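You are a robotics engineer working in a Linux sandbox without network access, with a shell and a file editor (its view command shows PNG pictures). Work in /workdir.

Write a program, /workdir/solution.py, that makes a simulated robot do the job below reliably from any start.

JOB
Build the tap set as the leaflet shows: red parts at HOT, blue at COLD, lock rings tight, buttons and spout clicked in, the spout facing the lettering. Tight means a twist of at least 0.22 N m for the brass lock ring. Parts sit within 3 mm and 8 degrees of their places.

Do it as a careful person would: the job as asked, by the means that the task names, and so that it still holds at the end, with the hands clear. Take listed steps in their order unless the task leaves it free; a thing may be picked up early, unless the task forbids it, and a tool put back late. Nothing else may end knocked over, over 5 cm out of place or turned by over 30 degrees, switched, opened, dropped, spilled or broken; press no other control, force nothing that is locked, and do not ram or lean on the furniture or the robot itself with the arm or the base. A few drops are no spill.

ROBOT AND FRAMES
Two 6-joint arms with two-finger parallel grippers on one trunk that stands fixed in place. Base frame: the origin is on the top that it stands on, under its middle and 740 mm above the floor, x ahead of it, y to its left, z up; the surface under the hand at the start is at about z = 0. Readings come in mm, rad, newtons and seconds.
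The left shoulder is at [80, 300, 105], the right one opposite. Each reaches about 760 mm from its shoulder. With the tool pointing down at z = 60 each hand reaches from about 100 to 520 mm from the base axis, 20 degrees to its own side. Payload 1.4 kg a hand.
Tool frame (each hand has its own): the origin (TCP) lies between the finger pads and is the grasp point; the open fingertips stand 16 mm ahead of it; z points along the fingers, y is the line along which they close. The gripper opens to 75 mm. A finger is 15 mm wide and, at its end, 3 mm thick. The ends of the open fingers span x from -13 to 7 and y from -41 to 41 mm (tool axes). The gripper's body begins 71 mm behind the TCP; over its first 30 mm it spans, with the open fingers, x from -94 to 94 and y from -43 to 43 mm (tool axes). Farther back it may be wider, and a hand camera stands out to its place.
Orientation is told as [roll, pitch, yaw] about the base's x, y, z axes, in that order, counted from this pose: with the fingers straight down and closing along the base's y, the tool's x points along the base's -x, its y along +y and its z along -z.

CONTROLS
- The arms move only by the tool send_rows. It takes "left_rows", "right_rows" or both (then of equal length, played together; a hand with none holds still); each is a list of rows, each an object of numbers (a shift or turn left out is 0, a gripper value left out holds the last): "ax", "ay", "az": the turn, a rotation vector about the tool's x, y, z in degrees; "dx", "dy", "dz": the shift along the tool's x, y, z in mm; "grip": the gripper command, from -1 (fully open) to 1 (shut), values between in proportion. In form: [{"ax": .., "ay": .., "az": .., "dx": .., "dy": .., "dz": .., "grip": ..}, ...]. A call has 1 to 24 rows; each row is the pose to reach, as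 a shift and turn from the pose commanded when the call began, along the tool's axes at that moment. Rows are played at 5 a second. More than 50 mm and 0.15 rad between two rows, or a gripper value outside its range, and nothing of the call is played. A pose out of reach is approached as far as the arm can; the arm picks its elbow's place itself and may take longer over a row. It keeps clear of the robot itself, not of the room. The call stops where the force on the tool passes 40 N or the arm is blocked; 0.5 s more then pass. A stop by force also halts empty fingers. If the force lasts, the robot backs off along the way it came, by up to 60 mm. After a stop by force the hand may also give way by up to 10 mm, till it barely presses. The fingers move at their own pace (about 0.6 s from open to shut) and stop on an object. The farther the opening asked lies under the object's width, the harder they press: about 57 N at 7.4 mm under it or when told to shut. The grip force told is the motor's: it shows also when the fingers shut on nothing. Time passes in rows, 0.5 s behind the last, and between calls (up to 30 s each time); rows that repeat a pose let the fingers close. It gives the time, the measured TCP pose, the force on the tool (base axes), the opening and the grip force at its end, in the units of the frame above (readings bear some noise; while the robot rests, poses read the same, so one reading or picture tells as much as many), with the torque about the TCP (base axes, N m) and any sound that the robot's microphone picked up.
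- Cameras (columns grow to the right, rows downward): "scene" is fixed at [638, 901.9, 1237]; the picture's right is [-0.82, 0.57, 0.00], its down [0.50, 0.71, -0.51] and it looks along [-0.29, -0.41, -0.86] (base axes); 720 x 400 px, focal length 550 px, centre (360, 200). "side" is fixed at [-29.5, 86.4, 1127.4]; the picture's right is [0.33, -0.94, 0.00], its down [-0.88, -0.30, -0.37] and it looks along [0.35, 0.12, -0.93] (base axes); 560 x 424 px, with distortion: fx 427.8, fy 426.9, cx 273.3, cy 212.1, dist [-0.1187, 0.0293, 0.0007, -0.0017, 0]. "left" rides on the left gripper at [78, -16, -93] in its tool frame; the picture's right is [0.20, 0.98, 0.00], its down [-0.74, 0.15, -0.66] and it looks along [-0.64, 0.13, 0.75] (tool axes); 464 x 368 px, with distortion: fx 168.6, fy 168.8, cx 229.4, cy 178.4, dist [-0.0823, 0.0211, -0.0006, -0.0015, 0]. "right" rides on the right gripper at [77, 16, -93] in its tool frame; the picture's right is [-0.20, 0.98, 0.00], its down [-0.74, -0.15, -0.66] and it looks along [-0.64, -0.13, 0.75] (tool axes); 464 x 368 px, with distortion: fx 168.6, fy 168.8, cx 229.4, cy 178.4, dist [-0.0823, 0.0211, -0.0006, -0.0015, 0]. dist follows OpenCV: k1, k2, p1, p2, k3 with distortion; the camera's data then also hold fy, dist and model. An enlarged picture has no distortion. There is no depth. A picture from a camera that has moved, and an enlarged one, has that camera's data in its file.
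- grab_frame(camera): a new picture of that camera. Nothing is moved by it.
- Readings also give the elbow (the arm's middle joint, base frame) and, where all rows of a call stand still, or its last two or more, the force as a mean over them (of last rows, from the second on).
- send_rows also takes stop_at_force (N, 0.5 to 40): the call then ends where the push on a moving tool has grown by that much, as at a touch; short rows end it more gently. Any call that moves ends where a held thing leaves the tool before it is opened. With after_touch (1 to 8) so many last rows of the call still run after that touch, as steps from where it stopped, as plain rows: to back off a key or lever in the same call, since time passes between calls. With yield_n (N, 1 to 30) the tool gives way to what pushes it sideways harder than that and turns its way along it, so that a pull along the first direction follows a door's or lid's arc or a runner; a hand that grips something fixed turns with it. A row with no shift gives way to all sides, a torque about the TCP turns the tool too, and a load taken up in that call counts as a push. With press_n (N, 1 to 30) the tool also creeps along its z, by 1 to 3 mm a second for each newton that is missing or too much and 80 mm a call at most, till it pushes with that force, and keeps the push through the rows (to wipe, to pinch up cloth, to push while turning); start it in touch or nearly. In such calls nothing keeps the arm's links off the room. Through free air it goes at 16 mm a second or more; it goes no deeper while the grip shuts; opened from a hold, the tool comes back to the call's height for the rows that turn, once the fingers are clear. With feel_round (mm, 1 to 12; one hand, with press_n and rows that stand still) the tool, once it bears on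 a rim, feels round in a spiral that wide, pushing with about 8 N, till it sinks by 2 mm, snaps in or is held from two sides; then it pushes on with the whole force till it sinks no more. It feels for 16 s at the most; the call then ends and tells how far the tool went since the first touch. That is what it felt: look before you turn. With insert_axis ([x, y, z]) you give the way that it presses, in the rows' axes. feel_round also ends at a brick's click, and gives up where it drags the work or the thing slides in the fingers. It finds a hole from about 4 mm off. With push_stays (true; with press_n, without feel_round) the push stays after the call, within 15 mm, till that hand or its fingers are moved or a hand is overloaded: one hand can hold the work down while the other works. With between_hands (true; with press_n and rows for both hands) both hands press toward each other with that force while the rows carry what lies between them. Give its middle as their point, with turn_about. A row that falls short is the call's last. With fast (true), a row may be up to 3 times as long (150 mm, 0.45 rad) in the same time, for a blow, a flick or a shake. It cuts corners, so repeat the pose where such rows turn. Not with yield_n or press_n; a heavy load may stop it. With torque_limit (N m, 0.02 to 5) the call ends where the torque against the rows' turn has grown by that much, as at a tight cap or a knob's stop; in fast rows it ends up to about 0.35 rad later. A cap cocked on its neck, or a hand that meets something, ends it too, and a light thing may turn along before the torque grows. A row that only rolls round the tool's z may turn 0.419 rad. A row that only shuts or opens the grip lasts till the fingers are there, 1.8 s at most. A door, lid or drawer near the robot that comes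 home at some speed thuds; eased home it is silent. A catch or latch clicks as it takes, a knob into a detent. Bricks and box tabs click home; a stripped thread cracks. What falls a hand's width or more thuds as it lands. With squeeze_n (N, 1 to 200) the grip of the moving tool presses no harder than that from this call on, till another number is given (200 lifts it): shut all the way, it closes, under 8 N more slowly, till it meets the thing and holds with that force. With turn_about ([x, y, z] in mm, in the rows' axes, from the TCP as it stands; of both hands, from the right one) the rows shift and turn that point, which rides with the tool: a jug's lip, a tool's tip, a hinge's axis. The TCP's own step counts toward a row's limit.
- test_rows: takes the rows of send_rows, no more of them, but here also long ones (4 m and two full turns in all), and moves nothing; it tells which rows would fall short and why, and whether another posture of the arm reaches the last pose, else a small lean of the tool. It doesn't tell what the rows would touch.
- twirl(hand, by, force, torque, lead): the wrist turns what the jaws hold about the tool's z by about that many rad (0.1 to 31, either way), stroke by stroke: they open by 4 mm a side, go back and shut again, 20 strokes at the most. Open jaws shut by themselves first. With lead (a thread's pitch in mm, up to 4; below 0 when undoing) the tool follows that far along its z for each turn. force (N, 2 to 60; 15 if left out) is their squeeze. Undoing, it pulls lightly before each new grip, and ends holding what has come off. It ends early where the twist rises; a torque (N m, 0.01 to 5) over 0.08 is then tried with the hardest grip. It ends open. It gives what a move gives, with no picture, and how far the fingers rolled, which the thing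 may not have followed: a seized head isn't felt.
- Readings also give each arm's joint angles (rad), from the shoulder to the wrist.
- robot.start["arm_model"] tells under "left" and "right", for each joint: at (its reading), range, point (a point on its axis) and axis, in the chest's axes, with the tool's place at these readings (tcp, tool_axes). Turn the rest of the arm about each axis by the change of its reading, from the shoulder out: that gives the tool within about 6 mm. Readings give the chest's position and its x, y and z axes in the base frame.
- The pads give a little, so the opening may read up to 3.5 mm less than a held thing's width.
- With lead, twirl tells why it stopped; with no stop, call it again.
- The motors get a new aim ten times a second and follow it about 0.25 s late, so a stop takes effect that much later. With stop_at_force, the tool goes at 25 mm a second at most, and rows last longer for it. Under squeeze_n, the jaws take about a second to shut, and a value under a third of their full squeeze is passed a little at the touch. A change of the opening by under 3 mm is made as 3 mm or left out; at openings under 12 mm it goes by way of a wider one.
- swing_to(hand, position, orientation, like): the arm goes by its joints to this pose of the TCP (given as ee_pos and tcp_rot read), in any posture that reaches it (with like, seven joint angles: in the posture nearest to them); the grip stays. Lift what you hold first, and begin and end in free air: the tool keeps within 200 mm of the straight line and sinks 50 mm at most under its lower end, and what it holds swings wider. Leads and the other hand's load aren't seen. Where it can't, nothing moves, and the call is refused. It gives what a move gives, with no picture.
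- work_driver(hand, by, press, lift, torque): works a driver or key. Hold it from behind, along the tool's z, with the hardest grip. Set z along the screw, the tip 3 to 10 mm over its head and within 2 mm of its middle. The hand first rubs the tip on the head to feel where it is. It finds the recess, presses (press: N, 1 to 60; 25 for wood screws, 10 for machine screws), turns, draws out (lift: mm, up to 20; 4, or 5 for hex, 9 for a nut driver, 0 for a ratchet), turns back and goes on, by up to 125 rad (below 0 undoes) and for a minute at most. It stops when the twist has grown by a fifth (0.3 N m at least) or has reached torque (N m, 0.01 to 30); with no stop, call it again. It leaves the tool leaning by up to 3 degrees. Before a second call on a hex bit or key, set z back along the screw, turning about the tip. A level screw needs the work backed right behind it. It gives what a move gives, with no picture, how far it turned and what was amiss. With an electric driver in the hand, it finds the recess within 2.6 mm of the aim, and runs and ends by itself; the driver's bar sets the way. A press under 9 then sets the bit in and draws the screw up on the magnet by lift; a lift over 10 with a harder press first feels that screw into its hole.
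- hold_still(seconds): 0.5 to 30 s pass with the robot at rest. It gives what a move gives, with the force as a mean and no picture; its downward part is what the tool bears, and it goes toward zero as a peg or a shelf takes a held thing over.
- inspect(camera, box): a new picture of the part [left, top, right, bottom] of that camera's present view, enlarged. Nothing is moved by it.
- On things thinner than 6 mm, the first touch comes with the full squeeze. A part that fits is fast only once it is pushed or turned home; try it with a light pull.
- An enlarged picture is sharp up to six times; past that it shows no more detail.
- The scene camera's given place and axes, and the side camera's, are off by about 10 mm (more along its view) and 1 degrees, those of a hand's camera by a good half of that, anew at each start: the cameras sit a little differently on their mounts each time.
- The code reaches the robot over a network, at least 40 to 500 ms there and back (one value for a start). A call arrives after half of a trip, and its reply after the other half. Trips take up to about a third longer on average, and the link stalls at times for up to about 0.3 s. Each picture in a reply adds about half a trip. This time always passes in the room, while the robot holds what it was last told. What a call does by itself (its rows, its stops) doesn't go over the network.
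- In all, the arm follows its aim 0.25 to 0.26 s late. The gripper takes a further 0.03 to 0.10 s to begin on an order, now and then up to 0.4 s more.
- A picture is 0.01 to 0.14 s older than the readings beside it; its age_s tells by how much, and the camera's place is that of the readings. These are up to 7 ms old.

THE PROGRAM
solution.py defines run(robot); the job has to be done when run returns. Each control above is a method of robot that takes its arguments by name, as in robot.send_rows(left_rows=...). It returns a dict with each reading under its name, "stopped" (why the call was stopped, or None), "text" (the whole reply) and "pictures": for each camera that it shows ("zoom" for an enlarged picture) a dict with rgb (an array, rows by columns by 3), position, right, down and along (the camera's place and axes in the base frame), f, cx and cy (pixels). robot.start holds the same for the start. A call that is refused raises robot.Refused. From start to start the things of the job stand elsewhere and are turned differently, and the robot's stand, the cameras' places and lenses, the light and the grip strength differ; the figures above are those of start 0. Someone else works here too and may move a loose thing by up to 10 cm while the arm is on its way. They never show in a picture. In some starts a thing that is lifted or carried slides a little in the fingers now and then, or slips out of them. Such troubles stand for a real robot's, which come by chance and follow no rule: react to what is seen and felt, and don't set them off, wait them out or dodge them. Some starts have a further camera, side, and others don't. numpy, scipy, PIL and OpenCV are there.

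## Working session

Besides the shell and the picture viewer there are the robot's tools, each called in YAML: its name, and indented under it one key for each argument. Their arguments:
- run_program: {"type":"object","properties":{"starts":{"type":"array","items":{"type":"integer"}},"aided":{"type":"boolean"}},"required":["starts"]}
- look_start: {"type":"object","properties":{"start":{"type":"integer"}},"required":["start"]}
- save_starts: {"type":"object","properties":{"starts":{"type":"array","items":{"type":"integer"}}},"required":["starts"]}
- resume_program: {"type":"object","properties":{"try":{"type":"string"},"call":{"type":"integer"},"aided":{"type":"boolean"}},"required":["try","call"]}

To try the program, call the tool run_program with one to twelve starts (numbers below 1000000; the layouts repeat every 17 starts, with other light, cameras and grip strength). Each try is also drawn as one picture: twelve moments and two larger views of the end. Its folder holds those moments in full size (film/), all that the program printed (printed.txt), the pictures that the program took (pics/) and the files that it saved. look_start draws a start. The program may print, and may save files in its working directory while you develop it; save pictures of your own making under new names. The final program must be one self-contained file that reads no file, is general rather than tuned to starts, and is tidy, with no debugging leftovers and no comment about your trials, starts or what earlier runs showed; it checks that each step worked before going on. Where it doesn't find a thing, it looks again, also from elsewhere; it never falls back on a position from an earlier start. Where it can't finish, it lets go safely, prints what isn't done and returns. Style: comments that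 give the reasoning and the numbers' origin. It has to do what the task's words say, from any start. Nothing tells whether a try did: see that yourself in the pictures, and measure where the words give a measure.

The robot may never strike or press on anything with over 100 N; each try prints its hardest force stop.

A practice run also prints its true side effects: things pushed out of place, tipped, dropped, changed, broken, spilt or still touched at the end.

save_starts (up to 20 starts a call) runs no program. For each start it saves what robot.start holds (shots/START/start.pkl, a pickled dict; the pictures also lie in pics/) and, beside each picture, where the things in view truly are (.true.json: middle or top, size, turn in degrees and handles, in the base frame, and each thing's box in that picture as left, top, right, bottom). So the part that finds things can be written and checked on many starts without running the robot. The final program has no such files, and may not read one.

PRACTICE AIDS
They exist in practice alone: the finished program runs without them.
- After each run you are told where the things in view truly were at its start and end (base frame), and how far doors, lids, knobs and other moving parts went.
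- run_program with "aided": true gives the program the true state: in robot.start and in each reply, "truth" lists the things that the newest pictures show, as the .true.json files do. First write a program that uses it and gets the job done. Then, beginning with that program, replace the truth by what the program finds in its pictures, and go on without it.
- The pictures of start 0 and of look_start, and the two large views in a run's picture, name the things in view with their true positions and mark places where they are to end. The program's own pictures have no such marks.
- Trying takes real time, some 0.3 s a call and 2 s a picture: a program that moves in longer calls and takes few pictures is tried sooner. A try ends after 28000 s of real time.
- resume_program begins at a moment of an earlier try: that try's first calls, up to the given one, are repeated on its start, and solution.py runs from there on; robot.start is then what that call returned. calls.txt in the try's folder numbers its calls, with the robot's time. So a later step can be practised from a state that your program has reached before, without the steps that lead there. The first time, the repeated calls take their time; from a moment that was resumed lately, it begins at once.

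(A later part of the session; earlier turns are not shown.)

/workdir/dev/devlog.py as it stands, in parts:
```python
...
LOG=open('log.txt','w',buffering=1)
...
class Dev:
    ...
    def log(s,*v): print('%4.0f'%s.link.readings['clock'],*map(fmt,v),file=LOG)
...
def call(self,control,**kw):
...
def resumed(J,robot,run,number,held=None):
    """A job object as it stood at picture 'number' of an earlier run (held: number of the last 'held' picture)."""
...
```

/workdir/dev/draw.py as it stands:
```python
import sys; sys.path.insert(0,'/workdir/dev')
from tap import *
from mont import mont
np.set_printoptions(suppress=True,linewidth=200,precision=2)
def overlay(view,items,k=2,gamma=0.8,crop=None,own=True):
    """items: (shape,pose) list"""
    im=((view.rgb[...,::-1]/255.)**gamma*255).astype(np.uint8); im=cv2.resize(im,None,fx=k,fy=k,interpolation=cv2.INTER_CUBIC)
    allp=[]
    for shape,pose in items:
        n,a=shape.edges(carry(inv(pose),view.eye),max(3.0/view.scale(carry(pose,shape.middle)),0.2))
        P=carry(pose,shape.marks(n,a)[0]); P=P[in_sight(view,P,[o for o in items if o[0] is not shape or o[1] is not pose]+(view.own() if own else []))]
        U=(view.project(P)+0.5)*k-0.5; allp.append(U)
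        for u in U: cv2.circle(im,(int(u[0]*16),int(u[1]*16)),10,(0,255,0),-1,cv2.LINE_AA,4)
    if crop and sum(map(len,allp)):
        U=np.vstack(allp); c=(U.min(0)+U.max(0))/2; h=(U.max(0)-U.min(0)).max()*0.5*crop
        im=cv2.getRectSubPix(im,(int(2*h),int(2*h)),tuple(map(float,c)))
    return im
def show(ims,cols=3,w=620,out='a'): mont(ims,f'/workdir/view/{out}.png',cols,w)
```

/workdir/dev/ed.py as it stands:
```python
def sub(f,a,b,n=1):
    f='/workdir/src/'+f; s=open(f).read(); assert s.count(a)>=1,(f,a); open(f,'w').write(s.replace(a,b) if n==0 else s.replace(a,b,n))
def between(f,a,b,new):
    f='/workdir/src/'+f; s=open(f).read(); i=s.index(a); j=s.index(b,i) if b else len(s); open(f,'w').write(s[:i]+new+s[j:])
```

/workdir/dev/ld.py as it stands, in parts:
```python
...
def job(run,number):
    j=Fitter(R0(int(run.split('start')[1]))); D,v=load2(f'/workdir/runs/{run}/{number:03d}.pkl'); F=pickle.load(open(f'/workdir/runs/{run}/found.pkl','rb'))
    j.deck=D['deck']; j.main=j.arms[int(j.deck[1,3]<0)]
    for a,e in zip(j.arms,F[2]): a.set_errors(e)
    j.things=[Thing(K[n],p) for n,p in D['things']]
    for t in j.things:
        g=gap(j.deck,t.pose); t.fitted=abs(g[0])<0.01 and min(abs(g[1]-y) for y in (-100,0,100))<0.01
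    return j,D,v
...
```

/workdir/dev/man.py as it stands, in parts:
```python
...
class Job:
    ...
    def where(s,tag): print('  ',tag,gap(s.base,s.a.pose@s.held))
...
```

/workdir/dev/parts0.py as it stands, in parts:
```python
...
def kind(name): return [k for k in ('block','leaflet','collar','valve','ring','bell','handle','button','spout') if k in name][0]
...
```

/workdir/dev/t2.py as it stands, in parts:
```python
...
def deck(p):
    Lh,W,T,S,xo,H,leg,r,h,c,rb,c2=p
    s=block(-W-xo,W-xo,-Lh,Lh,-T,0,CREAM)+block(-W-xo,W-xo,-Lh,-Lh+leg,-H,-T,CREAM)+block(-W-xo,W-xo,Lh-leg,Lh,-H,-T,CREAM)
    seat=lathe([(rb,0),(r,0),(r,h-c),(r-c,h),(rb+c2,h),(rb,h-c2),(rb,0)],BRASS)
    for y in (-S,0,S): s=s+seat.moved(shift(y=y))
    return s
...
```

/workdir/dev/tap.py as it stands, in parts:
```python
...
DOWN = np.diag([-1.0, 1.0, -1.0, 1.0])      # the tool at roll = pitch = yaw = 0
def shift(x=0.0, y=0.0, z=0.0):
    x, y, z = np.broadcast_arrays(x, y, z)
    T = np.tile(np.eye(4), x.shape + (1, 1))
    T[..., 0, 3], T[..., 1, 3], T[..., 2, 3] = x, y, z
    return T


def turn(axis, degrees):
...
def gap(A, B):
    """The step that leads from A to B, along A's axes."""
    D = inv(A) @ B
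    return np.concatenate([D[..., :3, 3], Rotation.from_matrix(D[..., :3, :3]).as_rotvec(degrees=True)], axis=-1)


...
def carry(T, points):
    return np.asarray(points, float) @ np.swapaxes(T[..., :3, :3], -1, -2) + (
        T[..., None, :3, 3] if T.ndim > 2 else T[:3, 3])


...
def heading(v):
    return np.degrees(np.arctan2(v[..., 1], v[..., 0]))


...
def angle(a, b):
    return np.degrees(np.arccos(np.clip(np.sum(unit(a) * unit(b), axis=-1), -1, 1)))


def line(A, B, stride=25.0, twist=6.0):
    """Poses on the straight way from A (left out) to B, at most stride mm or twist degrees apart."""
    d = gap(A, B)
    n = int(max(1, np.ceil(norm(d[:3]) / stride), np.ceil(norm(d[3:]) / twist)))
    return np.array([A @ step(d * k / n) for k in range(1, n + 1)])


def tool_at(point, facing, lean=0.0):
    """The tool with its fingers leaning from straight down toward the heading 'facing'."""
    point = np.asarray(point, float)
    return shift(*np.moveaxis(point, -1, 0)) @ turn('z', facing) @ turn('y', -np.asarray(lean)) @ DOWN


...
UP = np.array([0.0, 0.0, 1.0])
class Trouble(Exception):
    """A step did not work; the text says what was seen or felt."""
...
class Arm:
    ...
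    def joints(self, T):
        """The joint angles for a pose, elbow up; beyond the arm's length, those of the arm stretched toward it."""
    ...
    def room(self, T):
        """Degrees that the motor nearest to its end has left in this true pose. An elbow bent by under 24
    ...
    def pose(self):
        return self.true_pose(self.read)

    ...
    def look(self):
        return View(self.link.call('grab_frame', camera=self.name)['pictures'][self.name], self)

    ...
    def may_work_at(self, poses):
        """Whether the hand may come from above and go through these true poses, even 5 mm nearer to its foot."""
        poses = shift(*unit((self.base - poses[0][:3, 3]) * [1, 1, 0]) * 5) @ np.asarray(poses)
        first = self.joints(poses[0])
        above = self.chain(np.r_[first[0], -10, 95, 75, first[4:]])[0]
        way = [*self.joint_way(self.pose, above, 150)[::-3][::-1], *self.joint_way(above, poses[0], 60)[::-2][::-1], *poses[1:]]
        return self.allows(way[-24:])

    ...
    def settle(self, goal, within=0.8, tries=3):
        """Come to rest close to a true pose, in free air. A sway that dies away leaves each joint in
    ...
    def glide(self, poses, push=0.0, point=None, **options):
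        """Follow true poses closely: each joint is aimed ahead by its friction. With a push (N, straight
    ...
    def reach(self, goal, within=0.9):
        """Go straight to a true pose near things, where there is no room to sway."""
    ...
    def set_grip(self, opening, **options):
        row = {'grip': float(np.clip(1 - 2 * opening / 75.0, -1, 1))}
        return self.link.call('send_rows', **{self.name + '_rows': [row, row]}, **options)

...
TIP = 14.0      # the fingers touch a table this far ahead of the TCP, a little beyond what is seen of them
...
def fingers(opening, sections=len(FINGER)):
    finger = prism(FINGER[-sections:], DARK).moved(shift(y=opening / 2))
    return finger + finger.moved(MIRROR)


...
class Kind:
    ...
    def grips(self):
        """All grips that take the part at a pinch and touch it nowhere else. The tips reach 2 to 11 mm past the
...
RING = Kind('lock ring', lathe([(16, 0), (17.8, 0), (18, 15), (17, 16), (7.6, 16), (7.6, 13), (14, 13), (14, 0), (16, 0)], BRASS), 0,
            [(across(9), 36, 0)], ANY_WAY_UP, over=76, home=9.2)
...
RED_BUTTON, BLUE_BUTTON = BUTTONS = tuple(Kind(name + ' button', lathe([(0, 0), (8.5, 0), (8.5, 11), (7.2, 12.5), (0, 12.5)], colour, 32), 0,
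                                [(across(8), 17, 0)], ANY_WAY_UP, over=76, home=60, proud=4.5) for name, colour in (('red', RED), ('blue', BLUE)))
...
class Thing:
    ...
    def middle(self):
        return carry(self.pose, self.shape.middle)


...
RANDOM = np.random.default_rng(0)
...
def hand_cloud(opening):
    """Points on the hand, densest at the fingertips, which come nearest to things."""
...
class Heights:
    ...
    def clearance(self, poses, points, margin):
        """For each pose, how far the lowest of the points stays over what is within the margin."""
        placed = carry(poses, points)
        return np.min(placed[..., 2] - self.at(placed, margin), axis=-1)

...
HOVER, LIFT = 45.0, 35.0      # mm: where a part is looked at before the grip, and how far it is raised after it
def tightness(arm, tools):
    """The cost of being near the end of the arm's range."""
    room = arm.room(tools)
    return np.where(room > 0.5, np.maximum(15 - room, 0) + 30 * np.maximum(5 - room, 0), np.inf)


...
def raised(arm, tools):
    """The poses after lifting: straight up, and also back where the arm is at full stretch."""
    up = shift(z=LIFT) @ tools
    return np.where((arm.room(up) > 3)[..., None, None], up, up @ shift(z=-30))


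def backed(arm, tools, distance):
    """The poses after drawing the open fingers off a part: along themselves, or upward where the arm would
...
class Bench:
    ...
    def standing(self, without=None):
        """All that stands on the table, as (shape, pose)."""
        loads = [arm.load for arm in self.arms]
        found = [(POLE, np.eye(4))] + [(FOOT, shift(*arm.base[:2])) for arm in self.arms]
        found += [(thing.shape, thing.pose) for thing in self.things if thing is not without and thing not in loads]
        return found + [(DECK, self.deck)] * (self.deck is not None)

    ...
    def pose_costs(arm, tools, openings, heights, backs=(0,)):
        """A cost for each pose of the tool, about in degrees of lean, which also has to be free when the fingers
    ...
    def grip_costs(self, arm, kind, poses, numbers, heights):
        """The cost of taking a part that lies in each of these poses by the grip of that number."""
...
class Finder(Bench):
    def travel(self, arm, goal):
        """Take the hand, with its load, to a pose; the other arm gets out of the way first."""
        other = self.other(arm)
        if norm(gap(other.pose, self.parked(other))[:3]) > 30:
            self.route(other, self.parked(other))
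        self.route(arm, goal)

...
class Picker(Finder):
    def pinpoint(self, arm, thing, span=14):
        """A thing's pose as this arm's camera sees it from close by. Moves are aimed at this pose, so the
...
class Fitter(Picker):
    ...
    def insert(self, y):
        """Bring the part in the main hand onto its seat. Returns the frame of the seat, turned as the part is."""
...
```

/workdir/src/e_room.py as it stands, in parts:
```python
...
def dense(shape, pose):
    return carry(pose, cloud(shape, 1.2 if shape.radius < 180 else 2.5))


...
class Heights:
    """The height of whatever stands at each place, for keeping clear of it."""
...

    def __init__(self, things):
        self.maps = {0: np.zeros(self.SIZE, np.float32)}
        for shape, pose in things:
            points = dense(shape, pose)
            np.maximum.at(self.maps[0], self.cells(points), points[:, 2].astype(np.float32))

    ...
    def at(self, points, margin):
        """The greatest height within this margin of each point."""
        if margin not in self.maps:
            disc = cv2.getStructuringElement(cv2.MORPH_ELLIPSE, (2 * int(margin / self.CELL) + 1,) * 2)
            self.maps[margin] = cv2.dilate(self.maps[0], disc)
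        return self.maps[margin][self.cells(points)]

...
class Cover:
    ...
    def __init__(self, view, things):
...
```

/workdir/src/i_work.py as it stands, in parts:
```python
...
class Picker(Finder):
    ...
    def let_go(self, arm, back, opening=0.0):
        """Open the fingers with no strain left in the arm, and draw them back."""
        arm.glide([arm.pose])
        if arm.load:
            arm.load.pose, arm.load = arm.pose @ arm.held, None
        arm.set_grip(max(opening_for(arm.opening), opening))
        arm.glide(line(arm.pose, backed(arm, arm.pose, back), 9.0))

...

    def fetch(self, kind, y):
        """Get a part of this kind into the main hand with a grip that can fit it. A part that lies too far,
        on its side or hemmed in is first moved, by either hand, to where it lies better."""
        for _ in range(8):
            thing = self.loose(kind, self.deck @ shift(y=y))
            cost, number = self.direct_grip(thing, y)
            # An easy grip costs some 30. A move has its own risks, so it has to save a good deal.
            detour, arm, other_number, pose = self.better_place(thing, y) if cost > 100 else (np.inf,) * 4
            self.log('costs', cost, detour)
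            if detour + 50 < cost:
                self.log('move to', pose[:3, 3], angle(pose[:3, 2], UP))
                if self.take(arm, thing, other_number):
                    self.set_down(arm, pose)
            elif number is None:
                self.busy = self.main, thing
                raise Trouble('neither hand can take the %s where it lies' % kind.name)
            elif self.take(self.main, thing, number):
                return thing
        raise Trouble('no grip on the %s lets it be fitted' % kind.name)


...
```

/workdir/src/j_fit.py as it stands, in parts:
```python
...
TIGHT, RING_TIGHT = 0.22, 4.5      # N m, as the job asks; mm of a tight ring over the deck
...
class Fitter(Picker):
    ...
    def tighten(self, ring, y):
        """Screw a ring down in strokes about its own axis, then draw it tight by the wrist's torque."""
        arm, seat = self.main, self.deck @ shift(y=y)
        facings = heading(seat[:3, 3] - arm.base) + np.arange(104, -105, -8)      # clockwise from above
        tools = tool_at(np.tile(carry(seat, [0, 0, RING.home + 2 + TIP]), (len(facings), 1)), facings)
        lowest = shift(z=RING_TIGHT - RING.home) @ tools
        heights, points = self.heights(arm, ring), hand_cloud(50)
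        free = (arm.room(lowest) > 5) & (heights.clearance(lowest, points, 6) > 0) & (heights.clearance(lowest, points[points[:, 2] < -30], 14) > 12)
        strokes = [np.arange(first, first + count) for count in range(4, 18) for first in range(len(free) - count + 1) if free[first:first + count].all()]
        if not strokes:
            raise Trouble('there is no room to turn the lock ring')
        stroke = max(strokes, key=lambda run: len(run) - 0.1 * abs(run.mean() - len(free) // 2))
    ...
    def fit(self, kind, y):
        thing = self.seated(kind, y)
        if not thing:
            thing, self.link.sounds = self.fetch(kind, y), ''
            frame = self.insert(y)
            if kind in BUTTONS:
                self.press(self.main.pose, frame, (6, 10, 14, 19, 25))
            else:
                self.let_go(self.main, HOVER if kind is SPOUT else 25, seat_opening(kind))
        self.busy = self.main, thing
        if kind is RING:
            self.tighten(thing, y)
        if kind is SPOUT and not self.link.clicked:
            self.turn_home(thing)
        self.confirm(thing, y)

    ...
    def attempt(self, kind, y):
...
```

View /workdir/runs/036_start15/film/11_574s.png

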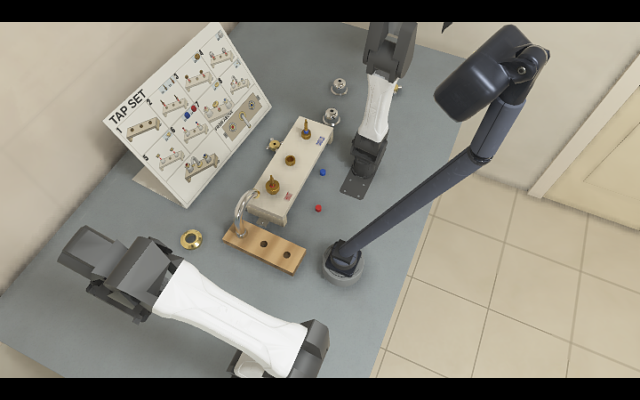

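View /workdir/runs/036_start11/film.png

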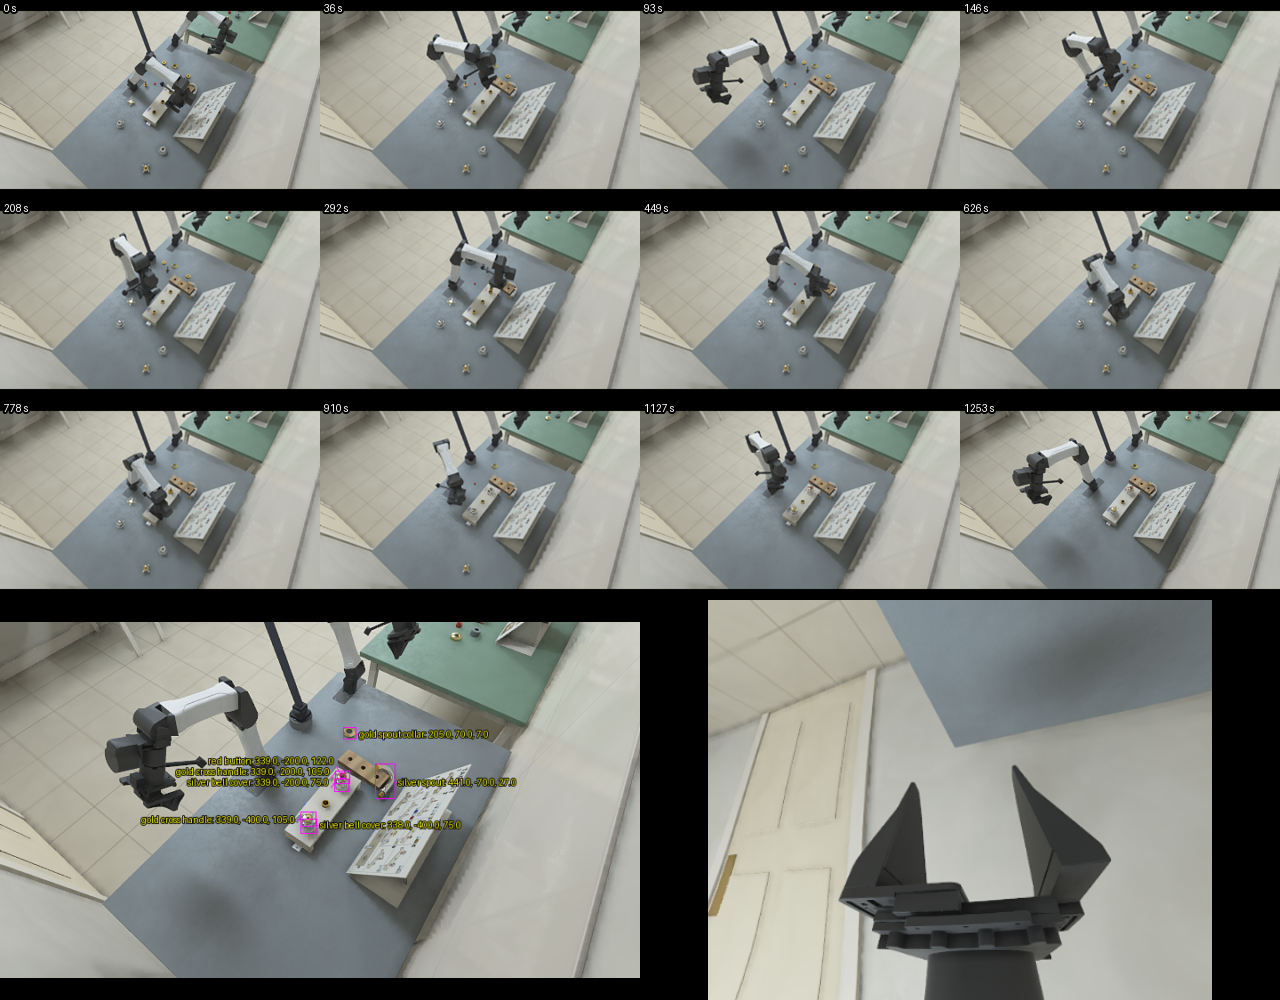

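```bash
cd /workdir; cat > /tmp/a.py <<'E'
import sys; sys.path.insert(0,'/workdir/dev')
from ld import *
j,D,v=job('036_start15',127)
print(j.deck[:3,3],heading(j.deck[:3,0]))
for t in j.things: print(t.kind.name,t.middle.round(),t.pose[:3,3].round(),heading(t.pose[:3,0]).round(),t.fitted)
ring=min([t for t in j.things if t.kind is RING],key=lambda t:norm(t.middle[:2]-[239,-100]))
arm=j.main; seat=j.deck@shift(y=100)
facings = heading(seat[:3, 3] - arm.base) + np.arange(168, -169, -8)
tools = tool_at(np.tile(carry(seat, [0, 0, RING.home + 2 + TIP]), (len(facings), 1)), facings)
lowest = shift(z=RING_TIGHT - RING.home) @ tools
heights, points = j.heights(arm, ring), hand_cloud(50)
hi=points[points[:,2]<-30]
for f,r,a,*b in zip(facings,arm.room(lowest),heights.clearance(lowest,points,6),*[heights.clearance(lowest,hi,m) for m in (0,2,6,10,14)]): print(np.round([f,r,a,*b]))
E
python3 /tmp/a.py; grep -n -E "blue button|costs" runs/036_start11/log.txt | tail -22 | cut -c1-160
```

```text
[ 239.27 -198.85   56.3 ] 0.1152370231912018
leaflet [ 516. -193.  133.] [ 516. -193.    0.] -96.0 False
cross handle [  88. -627.   11.] [  88. -627.    0.] 30.0 False
bell cover [ 220. -432.   20.] [ 219. -432.    1.] -3.0 False
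bell cover [ 247. -558.   19.] [ 247. -558.    0.] 1.0 False
block [197.  34.  15.] [197.  35.   2.] 88.0 False
collar [374.  93.   7.] [374.  93.   0.] -1.0 False
red valve [239. -99.  86.] [239. -99.  48.] 0.0 True
lock ring [-24. 209.   8.] [-24. 209.   0.] 0.0 False
cross handle [ 321. -261.   11.] [ 321. -261.    0.] 47.0 False
red button [ 121. -126.    6.] [ 121. -126.    0.] -1.0 False
blue valve [ 239. -299.   86.] [ 239. -299.   48.] 90.0 True
blue button [ 158. -238.    6.] [ 158. -238.    0.] -1.0 False
spout [263.  -5.  69.] [264.  36.   5.] 88.0 False
lock ring [239. -99.  74.] [239. -99.  66.] -30.0 True
[216. -45.   7.  29.  28.  25.  17.  17.]
[208. -36.   7.  52.  40.  32.  17.  17.]
[200. -26.   7.  52.  52.  52.  28.  17.]
[192. -17.   7.  52.  52.  36.  17.   8.]
[184.  -8.   7.  39.  33.  28.  13.   0.]
[176.   1.   7.  30.  28.  12.   0.  -4.]
[168.   9.   7.  23.  19.   7.  -1.  -6.]
[160.  17.   7.  23.  20.   7.  -0.  -3.]
[152.  26.   7.  38.  33.  21.   7.  -0.]
[144.  26.   7.  32.  32.  25.  17.   8.]
[136.  26.   7.  38.  33.  29.  17.   2.]
[128.  26.  -3.  31.  23.  17.  -6. -16.]
[120.  26. -13.   2.  -4. -12. -16. -20.]
[112.  26. -15.  -8. -11. -15. -18. -21.]
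[104.  26. -11.  -4.  -6. -11. -15. -18.]
[ 96.  26.  -7.   0.  -1.  -7. -11. -15.]
[ 88.  26.  -1.   1.   1.  -1.  -7. -11.]
[80. 26.  7. 10.  8.  7. -1. -4.]
[72. 26.  6.  7.  7.  6.  6.  4.]
[64. 26.  1.  7.  4.  1.  0.  0.]
[56. 26.  0.  1.  0.  0. -1. -7.]
[ 48.  26.  -4.   1.   1.  -4.  -8. -13.]
[ 40.  26.  -7.  -1.  -3.  -7. -12. -18.]
[ 32.  26. -13.  -6.  -8. -13. -18. -20.]
[ 24.  26. -16.  -9. -11. -15. -18. -21.]
[ 16.  26. -13.  -1.  -4. -10. -15. -18.]
[  8.  26. -11.  15.   8.  -0.  -8. -13.]
[ 0. 26.  3. 39. 33. 24.  8. -1.]
[-8. 26.  7. 32. 32. 25. 17. 17.]
[-16.  26.   7.  38.  33.  29.  13.   0.]
[-24.  26.   7.  30.  28.  15.   4.  -2.]
[-32.  26.   7.  19.  16.   7.  -1.  -4.]
[-40.  26.   7.  23.  20.   9.   0.  -3.]
[-48.  26.   7.  33.  32.  16.   4.  -1.]
[-56.  22.   7.  44.  40.  32.  17.   5.]
[-64.  14.   7.  52.  52.  32.  17.  17.]
[-72.   5.   7.  29.  27.  24.  17.  17.]
[-80.  -4.   7.  21.  21.  20.  17.  17.]
[-88. -13.   7.  23.  22.  20.  17.  17.]
[-96. -22.   7.  21.  20.  20.  17.  17.]
[-104.  -31.    7.   20.   20.   20.   17.   17.]
[-112.  -40.    7.   22.   21.   20.   17.   17.]
[-120.  -50.    7.   21.   21.   20.   17.   17.]
279:1148 costs inf inf
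280:1148 TROUBLE neither hand can take the blue button where it lies
283:1166 #145 try blue button 0.71 0.99 1.00 [ 268. -321.   11.]
284:1166 FOUND blue button [ 268.51 -320.29    6.34]
285:1166 STEP blue button -100.00
286:1166 costs inf inf
287:1166 TROUBLE neither hand can take the blue button where it lies
290:1188 #148 try blue button 0.77 0.98 1.00 [ 270. -320.   10.]
291:1188 FOUND blue button [ 268.94 -320.94    6.35]
292:1188 STEP blue button -100.00
293:1188 costs inf inf
294:1188 TROUBLE neither hand can take the blue button where it lies
299:1210 #153 try blue button 0.73 1.00 0.92 [ 269. -321.   11.]
300:1210 FOUND blue button [ 269.07 -320.34    6.99]
301:1210 STEP blue button -100.00
302:1210 costs inf inf
303:1210 TROUBLE neither hand can take the blue button where it lies
306:1232 #156 try blue button 0.77 1.00 1.00 [ 270. -320.   11.]
307:1232 FOUND blue button [ 268.09 -320.52    6.31]
308:1232 STEP blue button -100.00
309:1232 costs inf inf
310:1232 TROUBLE neither hand can take the blue button where it lies
```

```bash
cd /workdir; cat > /tmp/a.py <<'E'
import sys; sys.path.insert(0,'/workdir/dev')
from ld import *
j,D,v=job('036_start11',148)
print(j.deck[:3,3],heading(j.deck[:3,0]))
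j.things=[t for t in j.things if t.kind is not BLUE_BUTTON]
b=Thing(BLUE_BUTTON,shift(268.5,-320.5,0)); j.things.append(b)
g=BLUE_BUTTON.grips; print(len(g.costs)); print(j.main.limits)
for arm in j.arms:
    H=j.heights(arm,b)
    tools=b.pose@g.before; ok=angle(tools[:,:3,2],-UP)<70
    idx=np.flatnonzero(ok); room=arm.room(tools[idx]); 
    idx=idx[room>-10]; room=room[room>-10]
    print(arm.name,len(idx))
    if not len(idx): continue
    dep=np.concatenate([[-H.clearance(tools[i],hand_cloud(g.openings[i]),0) for i in idx]])
    sc=np.maximum(dep+2,0)+np.maximum(3-room,0)
    for k in np.argsort(sc)[:12]:
        i=idx[k]; T=tools[i]; P=carry(T,hand_cloud(g.openings[i])); d=H.at(P,0)-P[:,2]
        print('lean %.0f to %.0f'%(angle(T[:3,2],-UP),heading(T[:3,2])),'op',g.openings[i],'cost',g.costs[i],'room %.1f'%room[k],'back room',arm.room(backed(arm,T,np.array([22.,45]))).round(1),'dep %.1f'%dep[k],hand_cloud(g.openings[i])[d.argmax()].round(),'q',arm.joints(T).round(),j.grip_costs(arm,BLUE_BUTTON,b.pose,np.array([i]),H))
E
python3 /tmp/a.py
```

```text
[ 339.93 -298.51   56.3 ] -0.0014522482612406922
62208
[[-148.01  172.99]
 [ -87.99  118.01]
 [ -11.77  161.23]
 [ -74.22  101.78]
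 [ -88.     88.  ]
 [-118.01  117.99]]
left 1270
lean 60 to -40 op 75.0 cost 82.5 room 10.6 back room [15.6 19.8] dep 43.2 [-7. 39. 14.] q [-81.  62.  38.  26. -34. -23.] [inf]
lean 60 to -40 op 75.0 cost 110.5 room 9.7 back room [14.8 19.1] dep 45.7 [ 0. 38. 14.] q [-80.  63.  37.  27. -34. -23.] [inf]
lean 60 to -40 op 75.0 cost 110.5 room 11.5 back room [16.4 20.5] dep 46.2 [-7. 37. 14.] q [-81.  62.  40.  25. -34. -23.] [inf]
lean 53 to -40 op 33.0 cost 50.5 room 4.7 back room [ 9.9 14.1] dep 46.6 [ 0. 17. 14.] q [-77.  64.  30.  41. -29. -25.] [inf]
lean 60 to -40 op 33.0 cost 50.5 room 17.6 back room [21.9 25.7] dep 46.6 [-7. 18. 14.] q [-79.  58.  49.  20. -33. -22.] [inf]
lean 60 to -50 op 75.0 cost 110.5 room 19.3 back room [24.1 28.4] dep 46.6 [-7. 39. 14.] q [-79.  57.  51.  16. -25. -15.] [inf]
lean 53 to -40 op 33.0 cost 50.5 room 7.4 back room [12.2 16.1] dep 47.1 [-7. 18. 14.] q [-78.  62.  34.  38. -29. -25.] [inf]
lean 53 to -50 op 75.0 cost 110.5 room 9.1 back room [14.4 18.9] dep 47.1 [-7. 39. 14.] q [-78.  61.  36.  33. -22. -18.] [inf]
lean 60 to -40 op 75.0 cost 103.0 room 10.8 back room [15.8 20. ] dep 48.1 [-7. 37. 14.] q [-80.  63.  39.  26. -34. -23.] [inf]
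lean 60 to -50 op 75.0 cost 82.5 room 18.5 back room [23.4 27.7] dep 49.2 [ 0. 38. 14.] q [-79.  57.  50.  17. -25. -15.] [inf]
lean 53 to -50 op 75.0 cost 82.5 room 7.8 back room [13.3 17.9] dep 49.4 [ 0. 38. 14.] q [-78.  62.  34.  35. -22. -18.] [inf]
lean 60 to -40 op 33.0 cost 22.5 room 16.8 back room [21.2 25. ] dep 49.6 [ 0. 17. 14.] q [-79.  58.  48.  21. -33. -22.] [inf]
right 17340
lean 30 to 0 op 75.0 cost 82.5 room 5.2 back room [ 6.  10.1] dep -2.4 [ 8. 37. 14.] q [  1. -32. 140.  41.   0.   1.] [239.42]
lean 30 to 0 op 75.0 cost 82.5 room 10.3 back room [11.  14.8] dep -2.4 [ 8. 37. 14.] q [-15. -30. 139.  41.  -8. -13.] [236.92]
lean 38 to 0 op 75.0 cost 110.5 room 6.7 back room [5.9 8.4] dep -4.2 [ 8. 37. 14.] q [-18. -37. 145.  36. -11. -14.] [412.7]
lean 30 to 0 op 33.0 cost 22.5 room 6.3 back room [ 7.1 11.2] dep -2.4 [ 8. 16. 14.] q [ -7. -31. 140.  41.  -4.  -6.] [181.22]
lean 38 to 0 op 75.0 cost 82.5 room 5.3 back room [4.1 6.3] dep -1.7 [ 8. 37. 14.] q [-18. -38. 146.  36. -11. -14.] [265.45]
lean 38 to 10 op 33.0 cost 22.5 room 5.4 back room [4.2 6.4] dep -1.7 [ 8. 16. 14.] q [-14. -38. 146.  38. -14. -19.] [443.69]
lean 38 to 0 op 33.0 cost 50.5 room 2.6 back room [1.7 4.4] dep -4.2 [ 8. 16. 14.] q [ -8. -39. 146.  36.  -5.  -7.] [inf]
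lean 45 to 0 op 75.0 cost 110.5 room 3.3 back room [0.9 1.2] dep -0.9 [104. -36. -78.] q [-21. -46. 151.  32. -14. -15.] [inf]
lean 30 to 0 op 75.0 cost 110.5 room 3.2 back room [3.7 7.7] dep -0.4 [ 8. 37. 14.] q [  1. -33. 141.  41.   0.   1.] [257.97]
lean 30 to 0 op 33.0 cost 50.5 room 4.4 back room [4.9 8.8] dep -0.4 [ 8. 16. 14.] q [ -8. -32. 141.  41.  -4.  -7.] [173.41]
lean 30 to 0 op 75.0 cost 110.5 room 8.4 back room [ 8.9 12.6] dep -0.4 [ 8. 37. 14.] q [-16. -30. 140.  41.  -8. -14.] [222.5]
lean 38 to 0 op 75.0 cost 110.5 room 1.4 back room [0.4 3.2] dep -4.2 [ 8. 37. 14.] q [  1. -40. 146.  36.   1.   1.] [inf]
```

```bash
cd /workdir; grep -n -B3 -A3 "1081 costs" runs/036_start11/log.txt | cut -c1-150; awk '$0 ~ /108[01]\./' runs/036_start11/calls.txt | head -5 | cut -c1-200; grep -c . runs/036_start11/calls.txt; sed -n 1,3p runs/036_start11/calls.txt | cut -c1-200; grep -E " 10[67][0-9]\.[0-9]" runs/036_start11/calls.txt | cut -c1-100 | awk 'NR<8'
```

```text
255-1081 #133 on red button 0.75 [ 0.09 -0.09  1.33 -0.25  1.06  2.59]
256-1081 confirm [ 0.09 -0.09  1.33 -0.25  1.06  2.67]
257-1081 STEP blue button -100.00
258:1081 costs inf inf
259-1081 TROUBLE neither hand can take the blue button where it lies
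260-1107 #134 scan right [ 246. -233.  328.] cpu 89
261-1107 #135 seed right [ 246. -233.  328.] cpu 89
744 1081.4 s send_rows
745 1081.6 s inspect
879
1 1.1 s send_rows
2 3.3 s send_rows
3 3.5 s inspect
729 1061.4 s send_rows
730 1061.6 s inspect
731 1062.8 s test_rows
732 1065.9 s send_rows
733 1068.2 s send_rows
734 1068.5 s inspect
735 1069.5 s inspect
```

```bash
cd /workdir; sed -n 744,760p runs/036_start11/calls.txt | tr '\n' ';'; cat > solution.py <<'E'
import sys; sys.path.insert(0,'/workdir/dev')
from devlog import *
class J(Dev,Fitter): pass
@guarded
def run(robot):
    j=resumed(J,robot,'036_start11',133)
    b=[t for t in j.things if t.kind is BLUE_BUTTON][0]; print(b.middle,file=LOG)
    for t in j.things:
        if t.kind is RED_BUTTON: t.fitted=True
    arm=j.main; g=b.kind.grips; H=j.heights(arm,b)
    c=j.grip_costs(arm,b.kind,b.pose,np.arange(len(g.costs)),H)
    order=np.argsort(c)[:min(40,np.isfinite(c).sum())]; print(np.isfinite(c).sum(),file=LOG)
    old=robot.test_rows
    def tr(**k):
        r=old(**k); print('   ',r['text'][:330].replace('\n',' '),file=LOG); return r
    j.link.robot.test_rows=tr
    for i in order:
        T=b.pose@g.before[i]
        print('lean %.0f to %.0f'%(angle(T[:3,2],-UP),heading(T[:3,2])),'op',g.openings[i],'cost %.0f'%c[i],'room %.1f'%arm.room(T),arm.joints(T).round(),file=LOG)
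        arm.may_work_at([backed(arm, T, HOVER), T, raised(arm, T)])
E
```

```text
744 1081.4 s send_rows;745 1081.6 s inspect;746 1082.1 s inspect;747 1083.9 s test_rows;748 1084.1 s test_rows;749 1084.3 s test_rows;750 1084.5 s test_rows;751 1084.7 s test_rows;752 1084.9 s test_rows;753 1085.1 s test_rows;754 1085.3 s test_rows;755 1085.5 s test_rows;756 1085.7 s test_rows;757 1085.9 s test_rows;758 1089.8 s test_rows;759 1090.0 s test_rows;760 1090.2 s test_rows;
```

resume_program:
  try: "036_start11"
  call: 745

```text
start 11: the program ran to its end; ended at 1088 s after 17 calls; force stops 0; side effects: none; picture: runs/037_start11/film.png
truly, at the start (base frame, mm): red valve middle [133.0, -234.0, 38.0], turned -38.0 degrees; silver bell cover middle [183.0, -586.0, 19.0], turned -167.0 degrees; gold cross handle middle [502.0, -705.0, 11.0], turned 87.0 degrees; blue valve middle [191.0, -16.0, 38.0], turned -179.0 degrees; silver bell cover middle [522.0, -559.0, 19.0], turned 139.0 degrees; gold cross handle middle [135.0, -414.0, 11.0], turned 25.0 degrees; gold spout collar middle [205.0, 70.0, 7.0], turned -13.0 degrees; brass lock ring middle [111.0, 47.0, 8.0], turned 85.0 degrees; red button middle [175.0, -174.0, 6.0], turned 10.0 degrees; brass lock ring middle [356.0, 40.0, 8.0], turned 118.0 degrees; blue button middle [268.0, -322.0, 6.0], turned -102.0 degrees; silver spout middle [441.0, -70.0, 27.0], turned 10.0 degrees; tap set leaflet middle [623.0, -239.0, 133.0], turned -90.0 degrees; valve block middle [356.0, -66.0, 13.0], turned -95.0 degrees
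truly, at the end (base frame, mm): red valve middle [339.0, -200.0, 86.0], turned -90.0 degrees; silver bell cover middle [338.0, -400.0, 75.0], turned -172.0 degrees; gold cross handle middle [339.0, -400.0, 105.0], turned 90.0 degrees; blue valve middle [339.0, -400.0, 86.0], turned 90.0 degrees; silver bell cover middle [339.0, -200.0, 75.0], turned 175.0 degrees; gold cross handle middle [339.0, -200.0, 105.0], turned -90.0 degrees; gold spout collar middle [205.0, 70.0, 7.0], turned -13.0 degrees; brass lock ring middle [339.0, -400.0, 69.0], turned -30.0 degrees; red button middle [339.0, -200.0, 122.0], turned 34.0 degrees; brass lock ring middle [339.0, -200.0, 69.0], turned 71.0 degrees; blue button middle [268.0, -322.0, 6.0], turned -102.0 degrees; silver spout middle [441.0, -70.0, 27.0], turned 10.0 degrees; valve block middle [356.0, -66.0, 13.0], turned -95.0 degrees; tap set leaflet middle [623.0, -239.0, 133.0], turned -90.0 degrees
```

```bash
cd /workdir; cut -c1-300 runs/037_start11/log.txt | head -50
```

```text
[ 268.72 -320.31    6.28]
15
lean 30 to 3 op 33.0 cost 174 room 5.4 [ -8. -32. 141.  42.  -6. -10.]
    right hand would fall short: row 5, 6, 7 (row 5: the arm would meet the robot's body; short by 17.0 mm and 0.017 rad; no clear posture reaches the last pose from here; it does with the tool turned by [-0.017, 0.262, -0.017] rad about the base axes)
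lean 30 to -7 op 33.0 cost 257 room 4.1 [ -5. -32. 141.  41.   1.   2.]
    right hand would fall short: row 5, 6, 7 (row 5: the arm would meet the robot's body; short by 17.0 mm and 0.017 rad; no clear posture reaches the last pose from here; it does with the tool turned by [-0.227, 0.017, -0.14] rad about the base axes)
lean 30 to 3 op 75.0 cost 271 room 2.9 [ -0. -33. 141.  42.  -1.  -2.]
    right hand would fall short: row 5, 6, 7 (row 5: the arm would meet the robot's body; short by 20.0 mm and 0.035 rad; no clear posture reaches the last pose from here; it does with the tool turned by [-0.175, 0.175, -0.105] rad about the base axes)
lean 30 to 13 op 33.0 cost 296 room 10.2 [-12. -30. 140.  43. -12. -22.]
    right hand would fall short: row 4, 5, 6 (row 4: the arm would meet the robot's body; short by 11.0 mm and 0.017 rad; no clear posture reaches the last pose from here; it does with the tool turned by [-0.052, 0.262, -0.017] rad about the base axes)
lean 30 to -7 op 75.0 cost 309 room 4.8 [-13. -32. 141.  41.  -3.  -5.]
    right hand would fall short: row 5, 6, 7 (row 5: the arm would meet the robot's body; short by 19.0 mm and 0.035 rad; no clear posture reaches the last pose from here; it does with the tool turned by [0.035, 0.262, -0.017] rad about the base axes)
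lean 37 to 23 op 33.0 cost 320 room 6.1 [-46. -34. 155.  44. -34. 116.]
    right hand would fall short: row 9, 10, 11, 12, 13, 14, 15, 16 (row 9: joint 4 at its end (1 is at the shoulder); short by 30.0 mm and 4.712 rad; another posture of the arm reaches the last pose)
lean 30 to 3 op 75.0 cost 321 room 10.6 [-16. -29. 140.  41.  -9. -17.]
    right hand would fall short: row 5, 6, 7 (row 5: the arm would meet the robot's body; short by 11.0 mm and 0.017 rad; no clear posture reaches the last pose from here; it does with the tool turned by [-0.017, 0.262, -0.017] rad about the base axes)
lean 37 to 13 op 33.0 cost 326 room 6.2 [-16. -38. 146.  38. -17. -23.]
    right hand would fall short: row 6, 7, 8 (row 6: the arm would meet the robot's body; short by 23.0 mm and 0.035 rad; no clear posture reaches the last pose from here; it does with the tool turned by [0.105, 0.209, 0.105] rad about the base axes)
lean 37 to 13 op 33.0 cost 364 room 7.4 [-15. -37. 145.  38. -16. -23.]
    right hand would fall short: row 6, 7, 8 (row 6: the arm would meet the robot's body; short by 19.0 mm and 0.035 rad; no clear posture reaches the last pose from here; it does with the tool turned by [-0.052, 0.262, -0.017] rad about the base axes)
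lean 30 to 3 op 33.0 cost 372 room 7.3 [ -8. -31. 140.  42.  -5. -10.]
    right hand would fall short: row 5, 6, 7 (row 5: the arm would meet the robot's body; short by 13.0 mm and 0.017 rad; no clear posture reaches the last pose from here; it does with the tool turned by [-0.017, 0.262, -0.017] rad about the base axes)
lean 37 to 3 op 75.0 cost 387 room 6.1 [-19. -37. 146.  36. -13. -18.]
    right hand would fall short: row 6, 7, 8 (row 6: the arm would meet the robot's body; short by 23.0 mm and 0.052 rad; no clear posture reaches the last pose from here; it does with the tool turned by [0.14, 0.192, 0.105] rad about the base axes)
lean 30 to 3 op 75.0 cost 398 room 4.9 [  0. -32. 140.  42.  -1.  -2.]
    right hand would fall short: row 5, 6, 7 (row 5: the arm would meet the robot's body; short by 16.0 mm and 0.017 rad; no clear posture reaches the last pose from here; it does with the tool turned by [-0.175, 0.175, -0.105] rad about the base axes)
lean 37 to 3 op 75.0 cost 403 room 7.5 [-19. -37. 145.  36. -13. -18.]
    right hand would fall short: row 6, 7, 8 (row 6: the arm would meet the robot's body; short by 20.0 mm and 0.052 rad; no clear posture reaches the last pose from here; it does with the tool turned by [-0.017, 0.262, -0.017] rad about the base axes)
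lean 37 to 3 op 33.0 cost 403 room 3.6 [-10. -39. 145.  37.  -8. -10.]
    right hand would fall short: row 6, 7, 8 (row 6: the arm would meet the robot's body; short by 23.0 mm and 0.052 rad; no clear posture reaches the last pose from here; it does with the tool turned by [-0.419, -0.035, -0.332] rad about the base axes)
lean 37 to 23 op 75.0 cost 609 room 4.3 [-13. -40. 146.  42. -21. -29.]
    right hand would fall short: row 5, 6, 7 (row 5: the arm would meet the robot's body; short by 24.0 mm and 0.035 rad; no clear posture reaches the last pose from here; it does with the tool turned by [0.07, 0.227, 0.105] rad about the base axes)
```

```bash
cd /workdir; cat > solution.py <<'E'
import sys; sys.path.insert(0,'/workdir/dev')
from devlog import *
class J(Dev,Fitter): pass
@guarded
def run(robot):
    j=resumed(J,robot,'036_start11',133)
    b=[t for t in j.things if t.kind is BLUE_BUTTON][0]; print(b.middle,file=LOG)
    for t in j.things:
        if t.kind is RED_BUTTON: t.fitted=True
    arm=j.main; H=j.heights(arm,b)
    R=RANDOM.uniform([-25,-25,-180],[25,25,180],(4000,3))
    loc=turn('x',R[:,0])@turn('y',R[:,1])@turn('z',R[:,2])@DOWN@shift(z=-TIP)
    top=shift(*b.pose[:2,3],12.5)
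    c=j.pose_costs(arm,top@loc,0.0,H,(0,HOVER/2,HOVER))+j.pose_costs(arm,shift(x=-30)@top@loc,0.0,H,(0,))
    o=np.argsort(c)[:5]; print(c[o],R[o],file=LOG)
    T=top@loc[o[0]]
    arm.set_grip(33); j.travel(arm,backed(arm,T,HOVER))
    seen=j.pinpoint(arm,b); print(seen[:3,3],file=LOG)
    arm.set_grip(0)
    T=shift(*carry(seen,[0,0,12.5]))@loc[o[0]]
    arm.settle(backed(arm,T,HOVER-10),1.5,2); arm.reach(backed(arm,T,4))
    def tru():
        r=arm.look(); r=j.link.call('grab_frame',camera='right'); return [(t['centre'],t['tilt']) for t in r['truth'] if 'blue b' in t['name']]
    print(tru(),file=LOG)
    arm.glide([shift(z=-1)@T]*2,push=[2,4]); print(gap(T,arm.pose),j.link.readings['right_ft_force'],tru(),file=LOG)
    for k in range(3):
        arm.glide(line(shift(x=-10*k,z=-1)@T,shift(x=-10*k-10,z=-1)@T,3),push=4); print(arm.pose[:3,3]-T[:3,3],j.link.readings['right_ft_force'],tru(),file=LOG)
    arm.glide(line(arm.pose,shift(z=40)@arm.pose,8)); arm.set_grip(50); print(tru(),file=LOG)
E
```

```text
(no output)
```

resume_program:
  try: "036_start11"
  call: 745
  aided: true

```text
start 11: the program ran to its end; ended at 1117 s after 32 calls; force stops 0; side effects: none; picture: runs/038_start11/film.png
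truly, at the start (base frame, mm): red valve middle [133.0, -234.0, 38.0], turned -38.0 degrees; silver bell cover middle [183.0, -586.0, 19.0], turned -167.0 degrees; gold cross handle middle [502.0, -705.0, 11.0], turned 87.0 degrees; blue valve middle [191.0, -16.0, 38.0], turned -179.0 degrees; silver bell cover middle [522.0, -559.0, 19.0], turned 139.0 degrees; gold cross handle middle [135.0, -414.0, 11.0], turned 25.0 degrees; gold spout collar middle [205.0, 70.0, 7.0], turned -13.0 degrees; brass lock ring middle [111.0, 47.0, 8.0], turned 85.0 degrees; red button middle [175.0, -174.0, 6.0], turned 10.0 degrees; brass lock ring middle [356.0, 40.0, 8.0], turned 118.0 degrees; blue button middle [268.0, -322.0, 6.0], turned -102.0 degrees; silver spout middle [441.0, -70.0, 27.0], turned 10.0 degrees; tap set leaflet middle [623.0, -239.0, 133.0], turned -90.0 degrees; valve block middle [356.0, -66.0, 13.0], turned -95.0 degrees
truly, at the end (base frame, mm): silver bell cover middle [338.0, -400.0, 75.0], turned -172.0 degrees; gold cross handle middle [339.0, -400.0, 105.0], turned 90.0 degrees; blue valve middle [339.0, -400.0, 86.0], turned 90.0 degrees; silver bell cover middle [339.0, -200.0, 75.0], turned 175.0 degrees; gold cross handle middle [339.0, -200.0, 105.0], turned -90.0 degrees; gold spout collar middle [205.0, 70.0, 7.0], turned -13.0 degrees; red button middle [339.0, -200.0, 122.0], turned 34.0 degrees; blue button middle [271.0, -324.0, 6.0], turned -105.0 degrees; silver spout middle [441.0, -70.0, 27.0], turned 10.0 degrees; valve block middle [356.0, -66.0, 13.0], turned -95.0 degrees; tap set leaflet middle [623.0, -239.0, 133.0], turned -90.0 degrees
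```

```bash
cd /workdir; cut -c1-300 runs/038_start11/log.txt | head -50
```

```text
[ 268.72 -320.31    6.28]
[56.57 58.78 59.01 59.82 61.07] [[  0.71 -14.1  -83.74]
 [ -0.95 -15.18 -82.81]
 [  0.88 -12.31  88.81]
 [  3.53 -15.27 -87.08]
 [  5.09 -14.2  -97.13]]
1093 #1 seen blue button 0.74 [-0.02 -0.55  1.66  0.17 -0.17 -0.98]
[ 268.71 -320.85    1.69]
[([268.0, -322.0, 6.0], 0)]
[ 0.82 -2.56  0.47  0.61  0.15  0.06] [-2.5, -0.1, 6.4] [([268.0, -322.0, 6.0], 0)]
1107 MOVED blue button [ 268. -322.    6.] -> [ 266. -322.    8.] yaw -102.0 -101.0 tilt 17 since 1105
[-6.95 -0.5  -0.24] [2.5, 1.0, 4.3] [([266.0, -322.0, 8.0], 17)]
1110 MOVED blue button [ 266. -322.    8.] -> [ 271. -324.    6.] yaw -101.0 -105.0 tilt 0 since 1107
[-27.36   1.13  -6.2 ] [2.5, 1.0, 0.8] [([271.0, -324.0, 6.0], 0)]
[-38.25   0.95  -6.41] [2.8, -0.2, -0.1] [([271.0, -324.0, 6.0], 0)]
[([271.0, -324.0, 6.0], 0)]
```

```bash
cd /workdir; cat dev/ed.py; cat > /tmp/e.py <<'E'
import sys; sys.path.insert(0,'/workdir/dev')
from ed import *
sub('e_room.py','''    def __init__(self, things):
        self.maps = {0: np.zeros(self.SIZE, np.float32)}
        for shape, pose in things:
            points = dense(shape, pose)
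''','''    def __init__(self, things, below=np.inf):
        self.maps = {0: np.zeros(self.SIZE, np.float32)}
        for shape, pose in things:
            points = dense(shape, pose)
            points = points[points[:, 2] < below]
''')
sub('i_work.py','''    def fetch(self, kind, y):''','''    def draw_out(self, thing):
        """The last resort for a round part that stands too close to the deck for any grip. The hand tilts away
        from the deck, so that one finger gets behind the part, and slides it out between both fingers."""
        arm, opening = self.main, thing.kind.grips.widths.max() + 9
        spins, tilts, leans, flips = RANDOM.uniform([0, 0, -20, 0], [360, 21, 20, 2], (3000, 4)).T
        tools = turn('z', spins) @ turn('x', tilts) @ turn('y', leans) @ turn('z', 180 * flips.astype(int)) @ DOWN @ shift(z=-TIP)
        tools = shift(z=1 - carry(tools, hand_cloud(opening))[..., 2].min(axis=1)) @ tools      # from the part's foot
        slides = turn('z', spins) @ shift(y=-25) @ turn('z', -spins)
        foot, costs = shift(*thing.middle[:2]), 0.3 * (tilts + np.abs(leans))
        low, high = Heights(self.standing(thing), 37), self.heights(arm, thing)      # the deck's plate begins 39 mm up
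        for poses in (*backed(arm, foot @ tools, np.array([[HOVER], [HOVER / 2], [0]])), slides @ foot @ tools):
            points = carry(poses, hand_cloud(opening))
            costs += tightness(arm, poses)
            for margin, weight in ((0, np.inf), (2, 30), (4, 15), (6, 8), (10, 4)):
                tops = np.where(points[..., 2] < 35, low.at(points, margin), high.at(points, margin))
                costs += np.where(np.any(tops > points[..., 2], axis=1), weight, 0)
        for k in np.argsort(costs)[:min(20, np.isfinite(costs).sum())]:
            if arm.may_work_at([backed(arm, foot @ tools[k], HOVER), foot @ tools[k], slides[k] @ foot @ tools[k]]):
                break
        else:
            raise Trouble('neither hand can take the %s where it lies' % thing.kind.name)
        self.log('draw out', costs[k], spins[k], tilts[k], leans[k])
        arm.set_grip(opening)
        self.travel(arm, backed(arm, foot @ tools[k], HOVER))
        tool = shift(*self.pinpoint(arm, thing)[:3, 3]) @ tools[k]
        arm.settle(backed(arm, tool, HOVER - 10), 1.5, 2)
        arm.reach(tool)
        self.log('at', gap(tool, arm.pose))
        arm.set_grip(0, squeeze_n=10)      # a hard squeeze would shoot it out from between the tilted pads
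        self.log('shut', arm.opening)
        arm.glide(line(arm.pose, slides[k] @ tool, 4.0))
        thing.pose = slides[k] @ thing.pose
        self.let_go(arm, HOVER)

    def fetch(self, kind, y):''')
sub('i_work.py','''                self.busy = self.main, thing
                raise Trouble('neither hand can take the %s where it lies' % kind.name)
''','''                self.busy = self.main, thing
                if kind.period or abs(thing.pose[2, 2]) < 0.9:
                    raise Trouble('neither hand can take the %s where it lies' % kind.name)
                self.draw_out(thing)
''')
between('j_fit.py','''        facings = heading(seat[:3, 3] - arm.base) + np.arange(104''','''        arm.set_grip(50)
        self.travel(arm, shift(z=HOVER)''','''        facings = heading(seat[:3, 3] - arm.base) + np.arange(112, -113, -8)      # clockwise from above
        tools = tool_at(np.tile(carry(seat, [0, 0, RING.home + 2 + TIP]), (len(facings), 1)), facings)
        lowest = shift(z=RING_TIGHT - RING.home) @ tools
        heights, points = self.heights(arm, ring), hand_cloud(50)
        # A spout that stands in the block may leave the hand little room; then short strokes are the better.
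        spare = sum(heights.clearance(lowest, points[points[:, 2] < -30], margin) > margin - 2 for margin in (2, 6, 10, 14))
        spare *= (arm.room(lowest) > 4) & (heights.clearance(lowest, points, 2) > 0)
        strokes = [np.arange(first, first + count) for count in range(4, 18) for first in range(len(spare) - count + 1)]
        stroke = max(strokes, key=lambda run: spare[run].min() ** 2 * (len(run) - 1.5 - 0.1 * abs(run.mean() - len(spare) // 2)))
        self.log('stroke', facings[stroke[[0, -1]]], spare[stroke].min())
        if not spare[stroke].min():
            raise Trouble('there is no room to turn the lock ring')
''')
E
python3 /tmp/e.py; python3 dev/build.py; grep -n "def tighten" -A22 src/j_fit.py | tail -9
cat > solution.py <<'E'
import sys; sys.path.insert(0,'/workdir/dev')
from devlog import *
class J(Dev,Fitter): pass
@guarded
def run(robot):
    j=resumed(J,robot,'036_start11',133)
    for t in j.things:
        if t.kind is RED_BUTTON: t.fitted=True
    j.attempt(BLUE_BUTTON,-100.0)
E
```

```text
def sub(f,a,b,n=1):
    f='/workdir/src/'+f; s=open(f).read(); assert s.count(a)>=1,(f,a); open(f,'w').write(s.replace(a,b) if n==0 else s.replace(a,b,n))
def between(f,a,b,new):
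    f='/workdir/src/'+f; s=open(f).read(); i=s.index(a); j=s.index(b,i) if b else len(s); open(f,'w').write(s[:i]+new+s[j:])
149-            raise Trouble('there is no room to turn the lock ring')
150-        arm.set_grip(50)
151-        self.travel(arm, shift(z=HOVER) @ tools[stroke[len(stroke) // 2]])
152-        seen = self.look_at_seat(y)
153-        arm.reach(shift(z=20) @ seen @ inv(seat) @ tools[stroke[len(stroke) // 2]], 1.5)
154-        tools, seat, turned = shift(*seen[:3, 3] - seat[:3, 3]) @ tools[stroke], seen, 0.0
155-        arm.reach(tools[len(tools) // 2], 1.5)
156-        for _ in range(int(6 * 360 / (8 * len(tools) - 8))):      # the thread has a little over three turns
157-            sunk = shift(z=-min(turned / 360 * 1.5, RING.home - RING_TIGHT))      # its pitch is 1.5 mm
```

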